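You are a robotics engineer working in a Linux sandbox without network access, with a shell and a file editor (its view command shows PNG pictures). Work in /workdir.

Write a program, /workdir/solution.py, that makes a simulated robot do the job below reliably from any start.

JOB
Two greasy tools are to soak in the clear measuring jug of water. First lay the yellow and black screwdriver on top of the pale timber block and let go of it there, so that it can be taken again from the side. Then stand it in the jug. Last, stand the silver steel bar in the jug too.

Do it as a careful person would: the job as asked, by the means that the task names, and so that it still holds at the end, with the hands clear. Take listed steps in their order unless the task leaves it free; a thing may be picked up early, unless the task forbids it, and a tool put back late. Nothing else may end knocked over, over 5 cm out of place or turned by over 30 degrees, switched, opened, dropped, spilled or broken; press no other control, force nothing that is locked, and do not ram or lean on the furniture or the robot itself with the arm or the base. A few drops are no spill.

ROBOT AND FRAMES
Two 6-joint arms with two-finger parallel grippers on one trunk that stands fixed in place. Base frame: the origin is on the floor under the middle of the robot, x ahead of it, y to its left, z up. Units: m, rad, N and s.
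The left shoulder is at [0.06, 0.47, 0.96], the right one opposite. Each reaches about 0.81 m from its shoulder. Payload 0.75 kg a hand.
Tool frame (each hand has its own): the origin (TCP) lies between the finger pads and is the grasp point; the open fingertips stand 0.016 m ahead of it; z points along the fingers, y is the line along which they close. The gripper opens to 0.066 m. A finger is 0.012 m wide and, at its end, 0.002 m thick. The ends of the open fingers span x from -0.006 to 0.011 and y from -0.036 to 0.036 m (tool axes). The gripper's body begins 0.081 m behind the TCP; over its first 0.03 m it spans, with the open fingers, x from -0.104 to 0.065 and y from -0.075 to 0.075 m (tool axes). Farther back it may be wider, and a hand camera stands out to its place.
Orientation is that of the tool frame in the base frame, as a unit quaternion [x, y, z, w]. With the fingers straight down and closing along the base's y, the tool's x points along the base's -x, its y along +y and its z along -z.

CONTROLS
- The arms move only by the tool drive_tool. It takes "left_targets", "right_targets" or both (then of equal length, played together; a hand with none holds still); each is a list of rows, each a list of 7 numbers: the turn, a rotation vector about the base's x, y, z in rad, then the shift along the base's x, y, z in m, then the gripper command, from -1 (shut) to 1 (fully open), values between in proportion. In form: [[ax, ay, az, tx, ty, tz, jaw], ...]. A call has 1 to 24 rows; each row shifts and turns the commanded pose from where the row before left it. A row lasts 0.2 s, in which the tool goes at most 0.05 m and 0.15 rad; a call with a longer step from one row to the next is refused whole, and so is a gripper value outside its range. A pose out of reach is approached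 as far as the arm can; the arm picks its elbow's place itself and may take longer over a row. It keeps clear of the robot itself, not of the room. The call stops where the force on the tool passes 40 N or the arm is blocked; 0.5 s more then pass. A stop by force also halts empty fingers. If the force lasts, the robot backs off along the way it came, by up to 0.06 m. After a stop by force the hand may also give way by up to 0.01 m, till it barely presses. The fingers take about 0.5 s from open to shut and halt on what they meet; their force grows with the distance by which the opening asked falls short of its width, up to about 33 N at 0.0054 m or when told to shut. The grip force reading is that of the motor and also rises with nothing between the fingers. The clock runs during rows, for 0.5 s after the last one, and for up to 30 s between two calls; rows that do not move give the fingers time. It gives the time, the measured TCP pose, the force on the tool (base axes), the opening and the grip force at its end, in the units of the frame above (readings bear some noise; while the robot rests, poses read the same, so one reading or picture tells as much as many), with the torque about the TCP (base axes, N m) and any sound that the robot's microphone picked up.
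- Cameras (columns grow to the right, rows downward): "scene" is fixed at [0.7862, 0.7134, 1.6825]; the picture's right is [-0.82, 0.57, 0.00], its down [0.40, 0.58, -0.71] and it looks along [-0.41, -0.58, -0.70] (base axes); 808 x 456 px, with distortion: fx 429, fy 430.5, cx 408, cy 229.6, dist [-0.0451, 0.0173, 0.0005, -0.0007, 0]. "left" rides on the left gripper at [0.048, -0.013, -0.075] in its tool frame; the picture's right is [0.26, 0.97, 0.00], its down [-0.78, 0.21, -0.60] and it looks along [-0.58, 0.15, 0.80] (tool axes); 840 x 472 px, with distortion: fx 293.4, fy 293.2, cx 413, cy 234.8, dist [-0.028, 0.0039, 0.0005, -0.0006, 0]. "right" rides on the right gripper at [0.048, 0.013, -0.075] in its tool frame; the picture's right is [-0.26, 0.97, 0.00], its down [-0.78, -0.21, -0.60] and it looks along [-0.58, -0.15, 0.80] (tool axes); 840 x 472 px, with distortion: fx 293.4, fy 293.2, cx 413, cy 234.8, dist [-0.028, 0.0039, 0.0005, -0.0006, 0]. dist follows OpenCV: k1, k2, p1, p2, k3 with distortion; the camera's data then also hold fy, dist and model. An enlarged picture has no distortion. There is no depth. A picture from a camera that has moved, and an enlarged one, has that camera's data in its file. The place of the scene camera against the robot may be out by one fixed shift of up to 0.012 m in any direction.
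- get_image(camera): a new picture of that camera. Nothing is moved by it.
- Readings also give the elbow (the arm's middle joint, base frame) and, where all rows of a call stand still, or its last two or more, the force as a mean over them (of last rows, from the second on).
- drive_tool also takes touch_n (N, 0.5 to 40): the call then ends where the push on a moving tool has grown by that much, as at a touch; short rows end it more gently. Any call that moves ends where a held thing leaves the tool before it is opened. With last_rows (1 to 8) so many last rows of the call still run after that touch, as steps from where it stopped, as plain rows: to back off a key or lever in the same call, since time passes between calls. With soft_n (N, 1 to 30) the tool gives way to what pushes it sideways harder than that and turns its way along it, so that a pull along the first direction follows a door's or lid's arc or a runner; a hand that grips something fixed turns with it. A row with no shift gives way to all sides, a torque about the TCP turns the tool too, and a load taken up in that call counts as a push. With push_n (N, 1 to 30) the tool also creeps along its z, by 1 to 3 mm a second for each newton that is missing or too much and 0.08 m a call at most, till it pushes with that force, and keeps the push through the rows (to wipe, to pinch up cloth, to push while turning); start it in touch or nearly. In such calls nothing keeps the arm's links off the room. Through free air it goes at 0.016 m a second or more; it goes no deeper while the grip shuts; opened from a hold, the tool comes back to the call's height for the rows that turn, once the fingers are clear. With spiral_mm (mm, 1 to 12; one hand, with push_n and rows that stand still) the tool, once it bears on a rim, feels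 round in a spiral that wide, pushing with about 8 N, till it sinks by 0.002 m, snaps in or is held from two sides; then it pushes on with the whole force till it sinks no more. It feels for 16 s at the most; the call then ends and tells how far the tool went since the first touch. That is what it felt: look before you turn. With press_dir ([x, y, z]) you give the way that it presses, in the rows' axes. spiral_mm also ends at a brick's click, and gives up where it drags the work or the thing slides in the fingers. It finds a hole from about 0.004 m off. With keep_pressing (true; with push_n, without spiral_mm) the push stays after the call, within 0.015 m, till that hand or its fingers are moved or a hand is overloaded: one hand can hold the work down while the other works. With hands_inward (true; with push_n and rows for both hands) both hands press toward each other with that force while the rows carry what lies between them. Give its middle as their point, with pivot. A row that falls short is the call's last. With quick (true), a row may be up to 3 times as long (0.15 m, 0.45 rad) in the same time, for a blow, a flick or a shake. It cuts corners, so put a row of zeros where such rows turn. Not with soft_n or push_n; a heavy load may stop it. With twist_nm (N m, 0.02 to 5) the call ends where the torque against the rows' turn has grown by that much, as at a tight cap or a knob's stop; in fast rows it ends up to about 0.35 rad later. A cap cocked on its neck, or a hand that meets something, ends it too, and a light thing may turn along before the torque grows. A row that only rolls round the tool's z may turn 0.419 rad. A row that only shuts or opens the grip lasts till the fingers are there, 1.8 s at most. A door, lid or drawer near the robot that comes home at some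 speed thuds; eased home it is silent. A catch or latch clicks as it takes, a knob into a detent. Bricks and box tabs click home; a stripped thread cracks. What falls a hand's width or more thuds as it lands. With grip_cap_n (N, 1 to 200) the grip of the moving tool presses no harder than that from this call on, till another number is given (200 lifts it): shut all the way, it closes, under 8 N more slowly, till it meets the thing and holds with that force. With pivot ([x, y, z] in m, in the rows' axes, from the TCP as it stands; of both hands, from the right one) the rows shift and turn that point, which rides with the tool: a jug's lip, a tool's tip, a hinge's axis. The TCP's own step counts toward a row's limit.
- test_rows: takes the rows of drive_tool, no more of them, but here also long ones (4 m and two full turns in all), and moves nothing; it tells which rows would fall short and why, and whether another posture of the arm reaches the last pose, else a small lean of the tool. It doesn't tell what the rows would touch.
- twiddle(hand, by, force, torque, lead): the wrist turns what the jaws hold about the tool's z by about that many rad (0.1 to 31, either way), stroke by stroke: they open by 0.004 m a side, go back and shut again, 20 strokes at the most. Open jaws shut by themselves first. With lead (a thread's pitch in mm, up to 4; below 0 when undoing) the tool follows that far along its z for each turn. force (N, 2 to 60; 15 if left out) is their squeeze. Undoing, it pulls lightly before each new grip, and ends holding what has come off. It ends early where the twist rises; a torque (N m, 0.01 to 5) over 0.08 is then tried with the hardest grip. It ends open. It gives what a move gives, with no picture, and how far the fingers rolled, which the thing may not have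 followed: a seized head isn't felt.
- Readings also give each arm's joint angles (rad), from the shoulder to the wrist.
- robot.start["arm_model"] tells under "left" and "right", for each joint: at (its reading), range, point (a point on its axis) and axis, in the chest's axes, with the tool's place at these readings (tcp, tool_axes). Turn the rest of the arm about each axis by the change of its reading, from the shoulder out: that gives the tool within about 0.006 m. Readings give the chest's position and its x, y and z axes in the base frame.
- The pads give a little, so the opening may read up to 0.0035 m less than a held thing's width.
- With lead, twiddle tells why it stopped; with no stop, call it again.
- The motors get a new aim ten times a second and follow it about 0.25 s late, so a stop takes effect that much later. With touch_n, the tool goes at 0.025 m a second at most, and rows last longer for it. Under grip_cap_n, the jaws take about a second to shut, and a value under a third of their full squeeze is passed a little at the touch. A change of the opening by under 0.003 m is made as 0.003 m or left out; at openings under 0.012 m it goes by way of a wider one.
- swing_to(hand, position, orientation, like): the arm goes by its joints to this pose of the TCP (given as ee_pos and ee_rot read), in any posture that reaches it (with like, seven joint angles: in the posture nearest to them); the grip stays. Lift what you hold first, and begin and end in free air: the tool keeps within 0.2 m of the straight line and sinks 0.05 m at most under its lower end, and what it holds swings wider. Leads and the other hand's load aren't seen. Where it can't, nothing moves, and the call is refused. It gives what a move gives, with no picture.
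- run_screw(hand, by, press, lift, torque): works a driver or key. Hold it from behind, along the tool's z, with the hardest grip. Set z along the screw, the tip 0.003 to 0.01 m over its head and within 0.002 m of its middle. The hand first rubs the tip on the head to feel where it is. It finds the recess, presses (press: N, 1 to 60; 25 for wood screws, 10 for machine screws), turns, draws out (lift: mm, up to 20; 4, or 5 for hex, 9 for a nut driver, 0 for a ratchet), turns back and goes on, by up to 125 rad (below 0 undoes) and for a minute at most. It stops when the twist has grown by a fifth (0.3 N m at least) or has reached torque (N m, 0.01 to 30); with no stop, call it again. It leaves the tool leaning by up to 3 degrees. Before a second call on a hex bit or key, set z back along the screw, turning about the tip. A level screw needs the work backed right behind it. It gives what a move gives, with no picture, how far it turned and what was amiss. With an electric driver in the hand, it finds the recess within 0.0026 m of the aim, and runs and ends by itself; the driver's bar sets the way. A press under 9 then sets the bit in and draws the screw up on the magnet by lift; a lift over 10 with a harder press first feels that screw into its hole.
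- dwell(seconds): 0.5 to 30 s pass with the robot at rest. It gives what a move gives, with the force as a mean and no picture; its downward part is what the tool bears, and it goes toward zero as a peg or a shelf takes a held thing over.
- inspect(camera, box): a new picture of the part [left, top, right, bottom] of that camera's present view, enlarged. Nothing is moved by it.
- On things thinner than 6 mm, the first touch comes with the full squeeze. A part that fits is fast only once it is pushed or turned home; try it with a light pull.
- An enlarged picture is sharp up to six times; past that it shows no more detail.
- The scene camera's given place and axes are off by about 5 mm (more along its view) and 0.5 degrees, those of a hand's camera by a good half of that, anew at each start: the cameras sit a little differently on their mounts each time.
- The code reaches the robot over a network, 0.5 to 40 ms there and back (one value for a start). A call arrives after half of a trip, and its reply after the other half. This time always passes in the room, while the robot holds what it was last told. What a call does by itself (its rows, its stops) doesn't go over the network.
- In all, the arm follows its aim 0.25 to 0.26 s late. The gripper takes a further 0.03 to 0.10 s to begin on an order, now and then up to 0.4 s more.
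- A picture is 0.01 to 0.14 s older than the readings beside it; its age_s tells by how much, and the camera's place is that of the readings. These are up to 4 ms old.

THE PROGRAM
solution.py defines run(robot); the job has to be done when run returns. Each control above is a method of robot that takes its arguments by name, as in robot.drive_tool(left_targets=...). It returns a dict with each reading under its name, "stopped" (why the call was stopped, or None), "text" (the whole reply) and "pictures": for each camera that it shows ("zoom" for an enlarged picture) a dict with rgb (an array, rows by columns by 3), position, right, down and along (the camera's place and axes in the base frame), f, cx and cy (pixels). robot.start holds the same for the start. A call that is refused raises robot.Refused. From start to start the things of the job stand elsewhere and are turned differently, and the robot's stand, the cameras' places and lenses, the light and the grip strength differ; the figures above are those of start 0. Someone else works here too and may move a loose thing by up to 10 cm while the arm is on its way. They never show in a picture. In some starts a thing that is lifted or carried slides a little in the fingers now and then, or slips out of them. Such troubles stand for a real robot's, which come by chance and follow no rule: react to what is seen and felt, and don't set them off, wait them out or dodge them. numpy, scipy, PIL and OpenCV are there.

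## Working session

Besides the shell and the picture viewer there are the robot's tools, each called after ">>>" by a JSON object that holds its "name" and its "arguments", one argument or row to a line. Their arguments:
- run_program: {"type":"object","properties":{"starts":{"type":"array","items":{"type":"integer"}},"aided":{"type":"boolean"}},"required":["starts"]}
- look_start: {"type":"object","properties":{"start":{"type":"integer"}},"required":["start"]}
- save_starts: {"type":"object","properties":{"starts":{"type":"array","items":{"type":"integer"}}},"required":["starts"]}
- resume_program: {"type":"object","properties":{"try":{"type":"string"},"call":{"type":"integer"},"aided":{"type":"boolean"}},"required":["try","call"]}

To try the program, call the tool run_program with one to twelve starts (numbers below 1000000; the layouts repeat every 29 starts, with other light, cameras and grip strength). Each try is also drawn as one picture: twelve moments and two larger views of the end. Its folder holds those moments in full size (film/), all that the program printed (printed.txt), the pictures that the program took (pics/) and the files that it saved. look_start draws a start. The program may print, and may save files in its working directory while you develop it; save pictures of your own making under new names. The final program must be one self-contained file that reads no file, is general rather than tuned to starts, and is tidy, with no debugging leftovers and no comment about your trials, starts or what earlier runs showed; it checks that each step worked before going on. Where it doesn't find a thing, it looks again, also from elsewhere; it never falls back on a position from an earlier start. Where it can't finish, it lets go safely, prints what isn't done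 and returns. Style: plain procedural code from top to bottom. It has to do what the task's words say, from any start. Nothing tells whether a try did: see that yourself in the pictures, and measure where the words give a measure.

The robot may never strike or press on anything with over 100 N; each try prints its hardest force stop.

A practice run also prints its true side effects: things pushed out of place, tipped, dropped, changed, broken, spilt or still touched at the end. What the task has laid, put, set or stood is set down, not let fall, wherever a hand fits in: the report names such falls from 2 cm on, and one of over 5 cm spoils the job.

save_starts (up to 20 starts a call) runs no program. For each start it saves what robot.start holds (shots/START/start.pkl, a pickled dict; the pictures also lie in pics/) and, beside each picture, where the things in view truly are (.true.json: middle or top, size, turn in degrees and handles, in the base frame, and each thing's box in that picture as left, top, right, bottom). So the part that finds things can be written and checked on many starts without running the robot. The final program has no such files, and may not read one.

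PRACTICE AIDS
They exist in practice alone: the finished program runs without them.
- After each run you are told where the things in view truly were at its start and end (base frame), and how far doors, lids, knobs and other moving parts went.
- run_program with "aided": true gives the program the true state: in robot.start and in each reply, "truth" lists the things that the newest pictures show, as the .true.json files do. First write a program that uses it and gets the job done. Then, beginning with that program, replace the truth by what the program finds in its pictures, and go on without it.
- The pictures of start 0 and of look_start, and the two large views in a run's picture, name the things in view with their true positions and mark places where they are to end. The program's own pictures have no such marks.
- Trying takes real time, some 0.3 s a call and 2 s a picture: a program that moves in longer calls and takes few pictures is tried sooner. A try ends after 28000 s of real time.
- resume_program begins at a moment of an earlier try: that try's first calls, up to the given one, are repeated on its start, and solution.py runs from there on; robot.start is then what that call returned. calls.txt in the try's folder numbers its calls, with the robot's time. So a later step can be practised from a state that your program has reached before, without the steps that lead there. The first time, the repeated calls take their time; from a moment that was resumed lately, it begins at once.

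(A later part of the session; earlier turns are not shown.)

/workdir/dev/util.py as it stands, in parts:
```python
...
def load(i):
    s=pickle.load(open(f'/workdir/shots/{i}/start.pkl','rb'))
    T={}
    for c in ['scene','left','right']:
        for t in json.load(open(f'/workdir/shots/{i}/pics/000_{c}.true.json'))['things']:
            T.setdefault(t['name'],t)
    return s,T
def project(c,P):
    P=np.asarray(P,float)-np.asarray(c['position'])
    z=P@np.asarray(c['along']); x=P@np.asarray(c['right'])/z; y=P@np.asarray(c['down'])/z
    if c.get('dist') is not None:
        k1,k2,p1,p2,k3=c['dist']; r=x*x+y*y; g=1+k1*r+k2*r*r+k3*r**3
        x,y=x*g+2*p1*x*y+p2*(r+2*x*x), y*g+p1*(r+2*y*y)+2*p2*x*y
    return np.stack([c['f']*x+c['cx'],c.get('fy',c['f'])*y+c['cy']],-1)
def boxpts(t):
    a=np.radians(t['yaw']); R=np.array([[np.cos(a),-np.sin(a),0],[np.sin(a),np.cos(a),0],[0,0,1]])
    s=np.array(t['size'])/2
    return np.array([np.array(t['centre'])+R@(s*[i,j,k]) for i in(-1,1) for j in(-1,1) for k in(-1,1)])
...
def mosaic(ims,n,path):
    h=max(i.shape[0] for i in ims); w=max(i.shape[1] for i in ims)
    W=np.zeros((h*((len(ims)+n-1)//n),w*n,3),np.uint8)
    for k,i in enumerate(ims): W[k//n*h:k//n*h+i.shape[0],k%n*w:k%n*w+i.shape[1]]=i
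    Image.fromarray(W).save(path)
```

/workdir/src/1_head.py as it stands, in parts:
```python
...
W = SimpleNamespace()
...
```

>>> {"name": "run_program", "arguments": {
  "starts": [0,1,2,3,6,7,10,13],
  "aided": true
}}

```text
start 0: the program ran to its end; ended at 81 s after 48 calls; force stops 0; side effects: none; picture: runs/010_start0/film.png
truly, at the start (base frame, m): cross screwdriver middle [0.505, 0.441, 0.875], turned -62.0 degrees; small pale timber block middle [0.353, 0.15, 0.92], turned -97.0 degrees; measuring jug middle [0.54, -0.005, 0.932], turned 74.0 degrees; extension bar middle [0.423, -0.23, 0.869], turned 161.0 degrees; counter zero button middle [0.582, 0.194, 0.929], slid to -0.0 (shut 0.0, open 0.004); jog button middle [0.582, 0.236, 0.929], slid to -0.0 (shut 0.0, open 0.004); line main switch middle [0.588, 0.142, 0.932], turned to 90.0 degrees (shut 0.0, open 90.0); conveyor stop button middle [0.582, 0.278, 0.929], slid to -0.0 (shut 0.0, open 0.004); conveyor start button middle [0.582, 0.32, 0.929], slid to -0.0 (shut 0.0, open 0.004)
truly, at the end (base frame, m): cross screwdriver middle [0.505, 0.441, 0.875], turned -62.0 degrees; small pale timber block middle [0.353, 0.15, 0.92], turned -97.0 degrees; measuring jug middle [0.54, -0.005, 0.932], turned 74.0 degrees; extension bar middle [0.423, -0.23, 0.869], turned 161.0 degrees; conveyor start button middle [0.582, 0.32, 0.929], slid to -0.0 (shut 0.0, open 0.004); conveyor stop button middle [0.582, 0.278, 0.929], slid to -0.0 (shut 0.0, open 0.004)
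truly, parts that move: counter zero button slides from 0 (shut) to 4 (open) mm: -0 at the start, -0 to -0 on the way, -0 at the end; jog button slides from 0 (shut) to 4 (open) mm: -0 at the start, -0 to -0 on the way, -0 at the end; line main switch turns from 0 (shut) to 90 (open) degrees: 90 at the start, 90 to 90 on the way, 90 at the end; conveyor stop button slides from 0 (shut) to 4 (open) mm: -0 at the start, -0 to -0 on the way, -0 at the end; conveyor start button slides from 0 (shut) to 4 (open) mm: -0 at the start, -0 to -0 on the way, -0 at the end; speed dial turns from 0 (shut) to 100 (open) degrees: 50 at the start, 50 to 50 on the way, 50 at the end; conveyor emergency stop slides from 0 (shut) to 8 (open) mm: 0 at the start, 0 to 0 on the way, 0 at the end; syringe plunger slides from 0 (shut) to 66 (open) mm: -0 at the start, -0 to -0 on the way, -0 at the end

start 1: the program ran to its end; ended at 79 s after 47 calls; force stops 0; side effects: none; picture: runs/010_start1/film.png
truly, at the start (base frame, m): cross screwdriver middle [0.38, 0.422, 0.875], turned -164.0 degrees; small pale timber block middle [0.34, 0.08, 0.92], turned -90.0 degrees; measuring jug middle [0.508, -0.045, 0.932], turned 110.0 degrees; extension bar middle [0.308, -0.148, 0.869], turned 82.0 degrees; jog button middle [0.582, 0.186, 0.929], slid to -0.0 (shut 0.0, open 0.004); conveyor stop button middle [0.582, 0.228, 0.929], slid to -0.0 (shut 0.0, open 0.004); counter zero button middle [0.582, 0.144, 0.929], slid to -0.0 (shut 0.0, open 0.004); conveyor start button middle [0.582, 0.27, 0.929], slid to -0.0 (shut 0.0, open 0.004); line main switch middle [0.588, 0.092, 0.932], turned to 90.0 degrees (shut 0.0, open 90.0)
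truly, at the end (base frame, m): cross screwdriver middle [0.38, 0.422, 0.875], turned -164.0 degrees; small pale timber block middle [0.34, 0.08, 0.92], turned -90.0 degrees; measuring jug middle [0.508, -0.045, 0.932], turned 110.0 degrees; extension bar middle [0.308, -0.148, 0.869], turned 82.0 degrees
truly, parts that move: jog button slides from 0 (shut) to 4 (open) mm: -0 at the start, -0 to -0 on the way, -0 at the end; conveyor stop button slides from 0 (shut) to 4 (open) mm: -0 at the start, -0 to -0 on the way, -0 at the end; counter zero button slides from 0 (shut) to 4 (open) mm: -0 at the start, -0 to -0 on the way, -0 at the end; conveyor start button slides from 0 (shut) to 4 (open) mm: -0 at the start, -0 to -0 on the way, -0 at the end; line main switch turns from 0 (shut) to 90 (open) degrees: 90 at the start, 90 to 90 on the way, 90 at the end; speed dial turns from 0 (shut) to 100 (open) degrees: 50 at the start, 50 to 50 on the way, 50 at the end; conveyor emergency stop slides from 0 (shut) to 8 (open) mm: 0 at the start, 0 to 0 on the way, 0 at the end; syringe plunger slides from 0 (shut) to 66 (open) mm: -0 at the start, -0 to -0 on the way, -0 at the end

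start 2: the program ran to its end; ended at 83 s after 49 calls; force stops 0; side effects: none; picture: runs/010_start2/film.png
truly, at the start (base frame, m): cross screwdriver middle [0.351, 0.388, 0.875], turned 71.0 degrees; small pale timber block middle [0.319, 0.128, 0.92], turned 156.0 degrees; measuring jug middle [0.569, -0.155, 0.932], turned -116.0 degrees; extension bar middle [0.268, -0.247, 0.869], turned 62.0 degrees; counter zero button middle [0.532, 0.144, 0.929], slid to -0.0 (shut 0.0, open 0.004); jog button middle [0.532, 0.186, 0.929], slid to -0.0 (shut 0.0, open 0.004); line main switch middle [0.538, 0.092, 0.932], turned to 90.0 degrees (shut 0.0, open 90.0); conveyor stop button middle [0.532, 0.228, 0.929], slid to -0.0 (shut 0.0, open 0.004); conveyor start button middle [0.532, 0.27, 0.929], slid to -0.0 (shut 0.0, open 0.004); speed dial middle [0.617, 0.16, 0.933], turned to 50.0 degrees (shut 0.0, open 100.0); conveyor emergency stop middle [0.63, 0.092, 0.951], slid to 0.0 (shut 0.0, open 0.008)
truly, at the end (base frame, m): cross screwdriver middle [0.351, 0.388, 0.875], turned 71.0 degrees; small pale timber block middle [0.319, 0.128, 0.92], turned 156.0 degrees; measuring jug middle [0.569, -0.155, 0.932], turned -116.0 degrees; extension bar middle [0.268, -0.247, 0.869], turned 62.0 degrees; conveyor start button middle [0.532, 0.27, 0.929], slid to -0.0 (shut 0.0, open 0.004); syringe plunger middle [0.63, 0.572, 0.876], slid to -0.0 (shut 0.0, open 0.066); conveyor stop button middle [0.532, 0.228, 0.929], slid to -0.0 (shut 0.0, open 0.004); syringe plunger middle [0.633, 0.603, 0.876], slid to -0.0 (shut 0.0, open 0.066); syringe middle [0.651, 0.571, 0.875], turned -98.0 degrees
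truly, parts that move: counter zero button slides from 0 (shut) to 4 (open) mm: -0 at the start, -0 to -0 on the way, -0 at the end; jog button slides from 0 (shut) to 4 (open) mm: -0 at the start, -0 to -0 on the way, -0 at the end; line main switch turns from 0 (shut) to 90 (open) degrees: 90 at the start, 90 to 90 on the way, 90 at the end; conveyor stop button slides from 0 (shut) to 4 (open) mm: -0 at the start, -0 to -0 on the way, -0 at the end; conveyor start button slides from 0 (shut) to 4 (open) mm: -0 at the start, -0 to -0 on the way, -0 at the end; speed dial turns from 0 (shut) to 100 (open) degrees: 50 at the start, 50 to 50 on the way, 50 at the end; conveyor emergency stop slides from 0 (shut) to 8 (open) mm: 0 at the start, 0 to 0 on the way, 0 at the end; syringe plunger slides from 0 (shut) to 66 (open) mm: -0 at the start, -0 to -0 on the way, -0 at the end

start 3: the program ran to its end; ended at 80 s after 48 calls; force stops 0; side effects: none; picture: runs/010_start3/film.png
truly, at the start (base frame, m): cross screwdriver middle [0.558, 0.274, 0.875], turned -106.0 degrees; small pale timber block middle [0.373, 0.068, 0.92], turned 68.0 degrees; measuring jug middle [0.596, -0.147, 0.932], turned 38.0 degrees; extension bar middle [0.328, -0.202, 0.869], turned -75.0 degrees
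truly, at the end (base frame, m): cross screwdriver middle [0.558, 0.274, 0.875], turned -106.0 degrees; small pale timber block middle [0.373, 0.068, 0.92], turned 68.0 degrees; measuring jug middle [0.596, -0.147, 0.932], turned 38.0 degrees; extension bar middle [0.328, -0.202, 0.869], turned -75.0 degrees
truly, parts that move: counter zero button slides from 0 (shut) to 4 (open) mm: -0 at the start, -0 to -0 on the way, -0 at the end; jog button slides from 0 (shut) to 4 (open) mm: -0 at the start, -0 to -0 on the way, -0 at the end; line main switch turns from 0 (shut) to 90 (open) degrees: 90 at the start, 90 to 90 on the way, 90 at the end; conveyor stop button slides from 0 (shut) to 4 (open) mm: -0 at the start, -0 to -0 on the way, -0 at the end; conveyor start button slides from 0 (shut) to 4 (open) mm: -0 at the start, -0 to -0 on the way, -0 at the end; speed dial turns from 0 (shut) to 100 (open) degrees: 50 at the start, 50 to 50 on the way, 50 at the end; conveyor emergency stop slides from 0 (shut) to 8 (open) mm: 0 at the start, 0 to 0 on the way, 0 at the end; loading table right drawer slides from 0 (shut) to 340 (open) mm: 0 at the start, 0 to 0 on the way, 0 at the end

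start 6: the program ran to its end; ended at 80 s after 47 calls; force stops 0; side effects: none; picture: runs/010_start6/film.png
truly, at the start (base frame, m): cross screwdriver middle [0.368, 0.228, 0.875], turned -171.0 degrees; small pale timber block middle [0.331, 0.075, 0.92], turned 5.0 degrees; measuring jug middle [0.581, -0.203, 0.932], turned 81.0 degrees; extension bar middle [0.302, -0.283, 0.869], turned 127.0 degrees; conveyor start button middle [0.532, 0.22, 0.929], slid to -0.0 (shut 0.0, open 0.004); line main switch middle [0.538, 0.042, 0.932], turned to 90.0 degrees (shut 0.0, open 90.0)
truly, at the end (base frame, m): cross screwdriver middle [0.368, 0.228, 0.875], turned -171.0 degrees; small pale timber block middle [0.331, 0.075, 0.92], turned 5.0 degrees; measuring jug middle [0.581, -0.203, 0.932], turned 81.0 degrees; extension bar middle [0.302, -0.283, 0.869], turned 127.0 degrees; syringe plunger middle [0.63, 0.521, 0.876], slid to -0.0 (shut 0.0, open 0.066); syringe plunger middle [0.633, 0.553, 0.876], slid to -0.0 (shut 0.0, open 0.066)
truly, parts that move: conveyor start button slides from 0 (shut) to 4 (open) mm: -0 at the start, -0 to -0 on the way, -0 at the end; line main switch turns from 0 (shut) to 90 (open) degrees: 90 at the start, 90 to 90 on the way, 90 at the end; syringe plunger slides from 0 (shut) to 66 (open) mm: -0 at the start, -0 to -0 on the way, -0 at the end; jog button slides from 0 (shut) to 4 (open) mm: -0 at the start, -0 to -0 on the way, -0 at the end; conveyor stop button slides from 0 (shut) to 4 (open) mm: -0 at the start, -0 to -0 on the way, -0 at the end; counter zero button slides from 0 (shut) to 4 (open) mm: -0 at the start, -0 to -0 on the way, -0 at the end; speed dial turns from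 0 (shut) to 100 (open) degrees: 50 at the start, 50 to 50 on the way, 50 at the end; conveyor emergency stop slides from 0 (shut) to 8 (open) mm: 0 at the start, 0 to 0 on the way, 0 at the end

start 7: the program ran to its end; ended at 79 s after 47 calls; force stops 0; side effects: none; picture: runs/010_start7/film.png
truly, at the start (base frame, m): cross screwdriver middle [0.426, 0.346, 0.875], turned 112.0 degrees; small pale timber block middle [0.302, 0.102, 0.92], turned 6.0 degrees; measuring jug middle [0.407, -0.137, 0.932], turned -59.0 degrees; extension bar middle [0.308, -0.294, 0.869], turned -6.0 degrees; jog button middle [0.532, 0.136, 0.929], slid to -0.0 (shut 0.0, open 0.004); counter zero button middle [0.532, 0.094, 0.929], slid to -0.0 (shut 0.0, open 0.004); conveyor stop button middle [0.532, 0.178, 0.929], slid to -0.0 (shut 0.0, open 0.004); line main switch middle [0.538, 0.042, 0.932], turned to 90.0 degrees (shut 0.0, open 90.0); conveyor start button middle [0.532, 0.22, 0.929], slid to -0.0 (shut 0.0, open 0.004); speed dial middle [0.617, 0.11, 0.933], turned to 50.0 degrees (shut 0.0, open 100.0); conveyor emergency stop middle [0.63, 0.042, 0.951], slid to 0.0 (shut 0.0, open 0.008)
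truly, at the end (base frame, m): cross screwdriver middle [0.426, 0.346, 0.875], turned 112.0 degrees; small pale timber block middle [0.302, 0.102, 0.92], turned 6.0 degrees; measuring jug middle [0.407, -0.137, 0.932], turned -59.0 degrees; extension bar middle [0.308, -0.294, 0.869], turned -6.0 degrees; syringe plunger middle [0.63, 0.522, 0.876], slid to -0.0 (shut 0.0, open 0.066); syringe plunger middle [0.633, 0.553, 0.876], slid to -0.0 (shut 0.0, open 0.066); syringe plunger middle [0.636, 0.581, 0.876], slid to -0.0 (shut 0.0, open 0.066)
truly, parts that move: jog button slides from 0 (shut) to 4 (open) mm: -0 at the start, -0 to -0 on the way, -0 at the end; counter zero button slides from 0 (shut) to 4 (open) mm: -0 at the start, -0 to -0 on the way, -0 at the end; conveyor stop button slides from 0 (shut) to 4 (open) mm: -0 at the start, -0 to -0 on the way, -0 at the end; line main switch turns from 0 (shut) to 90 (open) degrees: 90 at the start, 90 to 90 on the way, 90 at the end; conveyor start button slides from 0 (shut) to 4 (open) mm: -0 at the start, -0 to -0 on the way, -0 at the end; speed dial turns from 0 (shut) to 100 (open) degrees: 50 at the start, 50 to 50 on the way, 50 at the end; conveyor emergency stop slides from 0 (shut) to 8 (open) mm: 0 at the start, 0 to 0 on the way, 0 at the end; syringe plunger slides from 0 (shut) to 66 (open) mm: -0 at the start, -0 to -0 on the way, -0 at the end

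start 10: the program ran to its end; ended at 78 s after 48 calls; force stops 0; side effects: none; picture: runs/010_start10/film.png
truly, at the start (base frame, m): cross screwdriver middle [0.515, 0.32, 0.875], turned -92.0 degrees; small pale timber block middle [0.338, 0.052, 0.92], turned 95.0 degrees; measuring jug middle [0.564, -0.127, 0.932], turned 6.0 degrees; extension bar middle [0.541, -0.265, 0.869], turned 21.0 degrees; counter zero button middle [0.582, 0.144, 0.929], slid to -0.0 (shut 0.0, open 0.004); jog button middle [0.582, 0.186, 0.929], slid to -0.0 (shut 0.0, open 0.004); line main switch middle [0.588, 0.092, 0.932], turned to 90.0 degrees (shut 0.0, open 90.0); conveyor stop button middle [0.582, 0.228, 0.929], slid to -0.0 (shut 0.0, open 0.004)
truly, at the end (base frame, m): cross screwdriver middle [0.515, 0.32, 0.875], turned -92.0 degrees; small pale timber block middle [0.338, 0.052, 0.92], turned 95.0 degrees; measuring jug middle [0.564, -0.127, 0.932], turned 6.0 degrees; extension bar middle [0.541, -0.265, 0.869], turned 21.0 degrees
truly, parts that move: counter zero button slides from 0 (shut) to 4 (open) mm: -0 at the start, -0 to -0 on the way, -0 at the end; jog button slides from 0 (shut) to 4 (open) mm: -0 at the start, -0 to -0 on the way, -0 at the end; line main switch turns from 0 (shut) to 90 (open) degrees: 90 at the start, 90 to 90 on the way, 90 at the end; conveyor stop button slides from 0 (shut) to 4 (open) mm: -0 at the start, -0 to -0 on the way, -0 at the end; conveyor start button slides from 0 (shut) to 4 (open) mm: -0 at the start, -0 to -0 on the way, -0 at the end; speed dial turns from 0 (shut) to 100 (open) degrees: 50 at the start, 50 to 50 on the way, 50 at the end; conveyor emergency stop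 slides from 0 (shut) to 8 (open) mm: 0 at the start, 0 to 0 on the way, 0 at the end; syringe plunger slides from 0 (shut) to 66 (open) mm: -0 at the start, -0 to -0 on the way, -0 at the end

start 13: the program ran to its end; ended at 81 s after 48 calls; force stops 0; side effects: none; picture: runs/010_start13/film.png
truly, at the start (base frame, m): cross screwdriver middle [0.269, 0.242, 0.875], turned 85.0 degrees; small pale timber block middle [0.332, -0.013, 0.92], turned -98.0 degrees; measuring jug middle [0.557, -0.115, 0.932], turned -98.0 degrees; extension bar middle [0.28, -0.246, 0.869], turned 142.0 degrees; conveyor start button middle [0.532, 0.27, 0.929], slid to -0.0 (shut 0.0, open 0.004); conveyor stop button middle [0.532, 0.228, 0.929], slid to -0.0 (shut 0.0, open 0.004)
truly, at the end (base frame, m): cross screwdriver middle [0.269, 0.242, 0.875], turned 85.0 degrees; small pale timber block middle [0.332, -0.013, 0.92], turned -98.0 degrees; measuring jug middle [0.557, -0.115, 0.932], turned -98.0 degrees; extension bar middle [0.28, -0.246, 0.869], turned 142.0 degrees; conveyor start button middle [0.532, 0.27, 0.929], slid to -0.0 (shut 0.0, open 0.004); syringe plunger middle [0.63, 0.571, 0.876], slid to -0.0 (shut 0.0, open 0.066); conveyor stop button middle [0.532, 0.228, 0.929], slid to -0.0 (shut 0.0, open 0.004)
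truly, parts that move: conveyor start button slides from 0 (shut) to 4 (open) mm: -0 at the start, -0 to -0 on the way, -0 at the end; conveyor stop button slides from 0 (shut) to 4 (open) mm: -0 at the start, -0 to -0 on the way, -0 at the end; syringe plunger slides from 0 (shut) to 66 (open) mm: -0 at the start, -0 to -0 on the way, -0 at the end; counter zero button slides from 0 (shut) to 4 (open) mm: -0 at the start, -0 to -0 on the way, -0 at the end; line main switch turns from 0 (shut) to 90 (open) degrees: 90 at the start, 90 to 90 on the way, 90 at the end; jog button slides from 0 (shut) to 4 (open) mm: -0 at the start, -0 to -0 on the way, -0 at the end; conveyor emergency stop slides from 0 (shut) to 8 (open) mm: 0 at the start, 0 to 0 on the way, 0 at the end; speed dial turns from 0 (shut) to 100 (open) degrees: 50 at the start, 50 to 50 on the way, 50 at the end
```

```bash
cd /workdir && ls runs/010_start0 | head -50 | tr '\n' ' '; cat > dev/off.py <<'E'
import sys,glob,pickle,numpy as np,cv2,time,os
sys.path.insert(0,'/workdir/dev')
from util import mosaic,load
import types
def build(parts=None):
    files=sorted(glob.glob('/workdir/src/[1-9]*.py'))
    src=''.join(open(f).read() for f in files)
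    S=types.ModuleType('sol'); S.note=lambda *a:None; S.keep=lambda v,r=None:v
    open('/tmp/sol_off.py','w').write(src)
    exec(compile(src,'/tmp/sol_off.py','exec'),S.__dict__)
    return S
def views(run):
    out=[]
    for f in sorted(glob.glob(f'/workdir/runs/{run}/view*.pkl')):
        v,st=pickle.load(open(f,'rb')); v.state=st; out.append(v)
    return out
def setstate(S,st):
    import copy
    S.W.__dict__.clear(); S.W.__dict__.update(copy.deepcopy({k:v for k,v in st.items() if k!='reading'})); S.W.reading=st['reading']; S.W.random=np.random.default_rng(0)
def tru(vs,name):
    for v in vs:
        for t in v.truth or []:
            if name in t['name']: return t
def place(t): return np.r_[t['centre'][:2],np.radians(t['yaw'])]
np.set_printoptions(suppress=True,precision=3,linewidth=200)
E
python3 - <<'E'
import sys; sys.path.insert(0,'/workdir/dev')
from off import *
vs=views('010_start3')
print([(v.number,v.camera,v.tag) for v in vs])
mosaic([cv2.resize(v.rgb,(560,315)) for v in vs if v.tag in('calib',)]+[cv2.resize(v.rgb,(560,315)) for v in vs if v.tag=='timber'],3,'/workdir/pics/a.png')
E
```

```text
calls.txt film film.png notes.txt pics printed.txt solution.py view001.pkl view002.pkl view003.pkl view004.pkl view005.pkl view006.pkl view007.pkl view008.pkl view009.pkl view010.pkl view011.pkl view012.pkl view013.pkl view014.pkl view015.pkl view016.pkl view017.pkl view018.pkl view019.pkl view020.pkl view021.pkl view022.pkl view023.pkl view024.pkl view025.pkl view026.pkl view027.pkl [(1, 'scene', 'start'), (2, 'left', 'start'), (3, 'right', 'start'), (4, 'scene', 'parked'), (5, 'left', 'parked'), (6, 'right', 'parked'), (7, 'scene', 'timber'), (8, 'scene', 'jug'), (9, 'scene', 'bar'), (10, 'scene', 'screwd'), (11, 'left', 'calib'), (12, 'left', 'calib'), (13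, 'left', 'calib'), (14, 'left', 'calib'), (15, 'left', 'jug'), (16, 'left', 'jug'), (17, 'left', 'screwd'), (18, 'left', 'screwd'), (19, 'left', 'panel'), (20, 'right', 'calib'), (21, 'right', 'calib'), (22, 'right', 'calib'), (23, 'right', 'calib'), (24, 'right', 'jug'), (25, 'right', 'jug'), (26, 'right', 'bar'), (27, 'right', 'bar')]
```

View /workdir/pics/a.png

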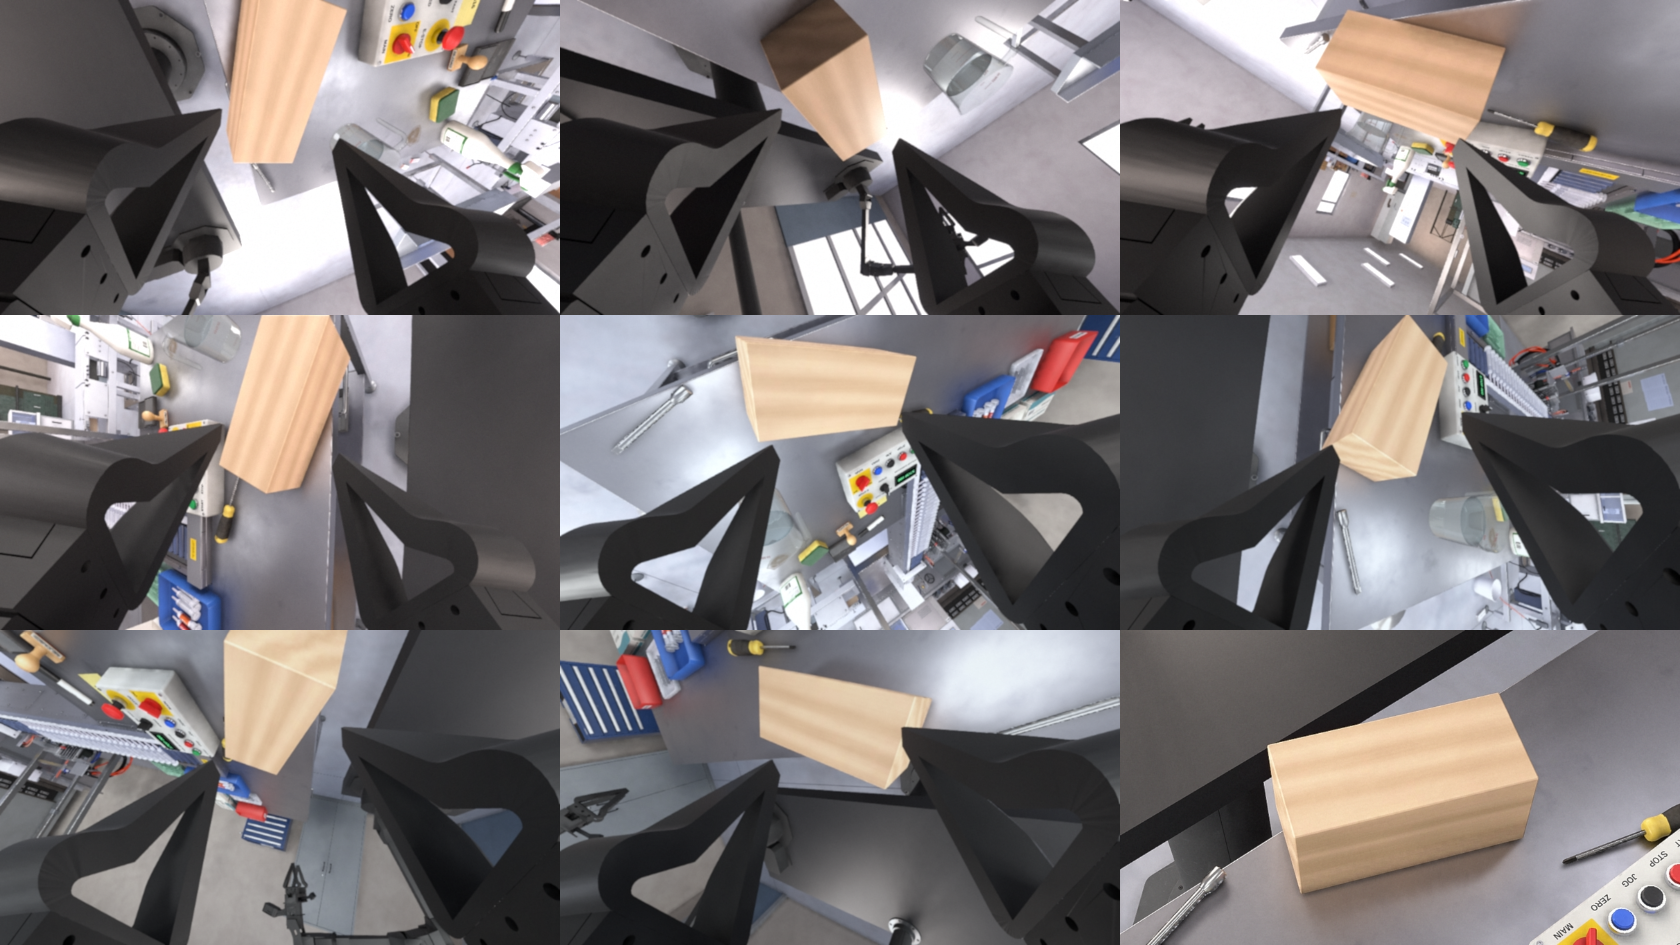

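```bash
cd /workdir && rm -f pics/a.png && python3 - <<'E'
import sys; sys.path.insert(0,'/workdir/dev')
from off import *
from util import *
rows=[]
for i in range(40):
    s,T=load(i); c=s['pictures']['scene']; rgb=np.asarray(c['rgb']).astype(float)
    t=[v for k,v in T.items() if 'timber' in k][0]
    m=np.zeros(rgb.shape[:2],np.uint8); cv2.fillConvexPoly(m,cv2.convexHull(project(c,boxpts(t)).astype(np.int32)),1)
    ins=cv2.erode(m,np.ones((15,15)))>0; out=(cv2.dilate(m,np.ones((41,41)))-cv2.dilate(m,np.ones((15,15))))>0
    L=np.log(rgb+10); u=L[...,0]-L[...,1]; v=L[...,1]-L[...,2]
    ok=(rgb.max(2)<245)&(rgb.min(2)>50)
    g=np.median(u[ok]),np.median(v[ok])
    o=''
    for h in('left','right'):
        r=np.asarray(s['pictures'][h]['rgb']).astype(float); l=np.log(r+10); k=(r.max(2)<245)&(r.min(2)>50)
        o+=' %.2f %.2f'%(np.median((l[...,0]-l[...,1])[k]),np.median((l[...,1]-l[...,2])[k]))
    print(i,'grey %.2f %.2f'%g,'in',np.percentile((u+v)[ins],[10,50,90]),'u',np.percentile(u[ins],[10,90]),'v',np.percentile(v[ins],[10,90]),'out',np.percentile((u+v)[out],[50,90]),o)
E
```

```text
0 grey 0.00 -0.10 in [0.235 0.263 0.315] u [0.135 0.187] v [0.097 0.129] out [-0.077 -0.05 ]  -0.03 -0.12 -0.04 -0.13
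1 grey -0.02 -0.07 in [0.205 0.267 0.324] u [0.085 0.159] v [0.118 0.169] out [-0.065  0.031]  -0.05 -0.08 -0.04 -0.10
2 grey 0.00 -0.05 in [0.177 0.257 0.388] u [0.031 0.186] v [0.144 0.204] out [0.018 0.054]  0.02 -0.03 0.02 -0.04
3 grey 0.01 -0.04 in [0.305 0.348 0.408] u [0.131 0.184] v [0.172 0.225] out [0.038 0.089]  0.03 -0.05 -0.03 -0.07
4 grey -0.01 -0.04 in [0.281 0.316 0.374] u [0.122 0.173] v [0.156 0.204] out [-0.022  0.063]  0.07 0.02 -0.03 -0.05
5 grey -0.01 -0.08 in [0.099 0.2   0.297] u [0.008 0.161] v [0.071 0.142] out [-0.071  0.042]  -0.06 -0.13 -0.05 -0.12
6 grey -0.08 -0.09 in [0.173 0.21  0.301] u [0.05  0.126] v [0.122 0.179] out [-0.099  0.   ]  -0.04 -0.06 -0.02 -0.06
7 grey 0.05 -0.04 in [0.308 0.343 0.418] u [0.166 0.221] v [0.139 0.202] out [0.021 0.221]  -0.04 -0.08 0.00 -0.02
8 grey -0.01 -0.04 in [0.32  0.34  0.382] u [0.147 0.177] v [0.168 0.209] out [0.    0.039]  0.02 -0.01 -0.04 -0.05
9 grey 0.00 -0.05 in [0.304 0.337 0.405] u [0.141 0.193] v [0.159 0.218] out [-0.066  0.094]  -0.02 -0.09 0.01 -0.03
10 grey -0.05 -0.07 in [0.137 0.199 0.242] u [0.019 0.098] v [0.114 0.151] out [-0.098  0.049]  -0.08 -0.10 -0.04 -0.07
11 grey -0.01 -0.08 in [0.252 0.333 0.405] u [0.134 0.223] v [0.115 0.194] out [-0.083  0.079]  0.04 -0.03 -0.01 -0.09
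12 grey 0.00 -0.04 in [0.266 0.311 0.353] u [0.12  0.169] v [0.143 0.187] out [-0.028  0.13 ]  0.00 -0.07 -0.04 -0.10
13 grey -0.03 -0.08 in [0.155 0.251 0.314] u [0.05  0.151] v [0.107 0.167] out [-0.07  0.05]  -0.04 -0.09 -0.02 -0.10
14 grey -0.05 -0.12 in [0.203 0.235 0.281] u [0.104 0.145] v [0.098 0.14 ] out [-0.143  0.   ]  -0.09 -0.10 -0.03 -0.10
15 grey -0.03 -0.06 in [0.269 0.297 0.347] u [0.115 0.162] v [0.151 0.186] out [-0.046  0.011]  -0.05 -0.07 -0.01 -0.08
16 grey -0.03 -0.05 in [0.261 0.311 0.342] u [0.116 0.158] v [0.14  0.192] out [-0.054  0.   ]  -0.01 -0.01 -0.07 -0.11
17 grey -0.01 -0.05 in [0.188 0.277 0.326] u [0.072 0.164] v [0.116 0.171] out [0.008 0.099]  0.02 -0.05 0.01 -0.06
18 grey -0.03 -0.11 in [0.178 0.201 0.255] u [0.103 0.154] v [0.072 0.107] out [-0.125 -0.04 ]  -0.03 -0.12 -0.02 -0.11
19 grey 0.03 -0.01 in [0.299 0.375 0.412] u [0.142 0.199] v [0.156 0.217] out [0.055 0.201]  0.03 -0.05 -0.01 -0.06
20 grey 0.03 -0.03 in [0.338 0.364 0.418] u [0.168 0.221] v [0.167 0.201] out [0.045 0.175]  -0.04 -0.04 0.00 -0.04
21 grey 0.01 -0.01 in [0.294 0.335 0.411] u [0.122 0.193] v [0.168 0.223] out [0.018 0.178]  0.02 -0.03 -0.04 -0.06
22 grey -0.03 -0.09 in [0.252 0.271 0.318] u [0.128 0.167] v [0.122 0.151] out [-0.092 -0.061]  -0.03 -0.08 -0.05 -0.07
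23 grey -0.02 -0.06 in [0.218 0.276 0.307] u [0.091 0.144] v [0.128 0.169] out [-0.067  0.074]  -0.03 -0.07 -0.04 -0.09
24 grey -0.03 -0.09 in [0.268 0.285 0.317] u [0.131 0.16 ] v [0.131 0.163] out [-0.089 -0.009]  -0.07 -0.09 -0.01 -0.07
25 grey -0.07 -0.09 in [0.159 0.205 0.244] u [0.046 0.084] v [0.111 0.161] out [-0.08   0.124]  -0.07 -0.06 -0.06 -0.11
26 grey -0.10 -0.13 in [0.105 0.126 0.148] u [0.042 0.062] v [0.06  0.089] out [-0.212 -0.129]  -0.03 -0.11 -0.03 -0.11
27 grey 0.01 -0.10 in [0.177 0.244 0.339] u [0.083 0.189] v [0.094 0.153] out [-0.065  0.029]  0.00 -0.09 -0.02 -0.10
28 grey -0.01 -0.06 in [0.253 0.285 0.307] u [0.118 0.156] v [0.126 0.158] out [-0.056  0.17 ]  -0.04 -0.08 -0.03 -0.07
29 grey 0.03 -0.03 in [0.329 0.369 0.397] u [0.147 0.191] v [0.179 0.21 ] out [0.014 0.106]  0.01 -0.06 -0.01 -0.08
30 grey 0.00 -0.06 in [0.307 0.335 0.379] u [0.151 0.197] v [0.153 0.189] out [-0.014  0.025]  0.00 -0.02 -0.01 -0.06
31 grey -0.05 -0.15 in [0.181 0.201 0.247] u [0.099 0.135] v [0.074 0.113] out [-0.148 -0.104]  -0.01 -0.10 -0.02 -0.12
32 grey -0.05 -0.07 in [0.215 0.259 0.292] u [0.081 0.119] v [0.133 0.176] out [-0.113 -0.008]  -0.03 -0.07 -0.05 -0.09
33 grey -0.01 -0.04 in [0.289 0.317 0.389] u [0.131 0.184] v [0.15  0.211] out [-0.044  0.049]  0.04 -0.03 0.02 -0.06
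34 grey 0.01 -0.03 in [0.271 0.31  0.388] u [0.126 0.208] v [0.142 0.186] out [0.023 0.12 ]  -0.04 -0.09 0.05 -0.03
35 grey -0.04 -0.10 in [0.208 0.229 0.285] u [0.109 0.155] v [0.094 0.134] out [-0.126 -0.072]  -0.02 -0.10 -0.03 -0.09
36 grey -0.02 -0.08 in [0.243 0.27  0.296] u [0.115 0.144] v [0.126 0.154] out [-0.063  0.02 ]  -0.05 -0.07 -0.09 -0.10
37 grey 0.03 -0.04 in [0.335 0.358 0.39 ] u [0.163 0.195] v [0.167 0.197] out [0.    0.229]  0.12 -0.02 0.01 -0.08
38 grey -0.03 -0.10 in [0.215 0.235 0.299] u [0.119 0.166] v [0.093 0.135] out [-0.116 -0.04 ]  -0.04 -0.10 0.01 -0.08
39 grey -0.03 -0.10 in [0.169 0.21  0.243] u [0.092 0.127] v [0.072 0.125] out [-0.113 -0.053]  -0.03 -0.10 -0.05 -0.11
```

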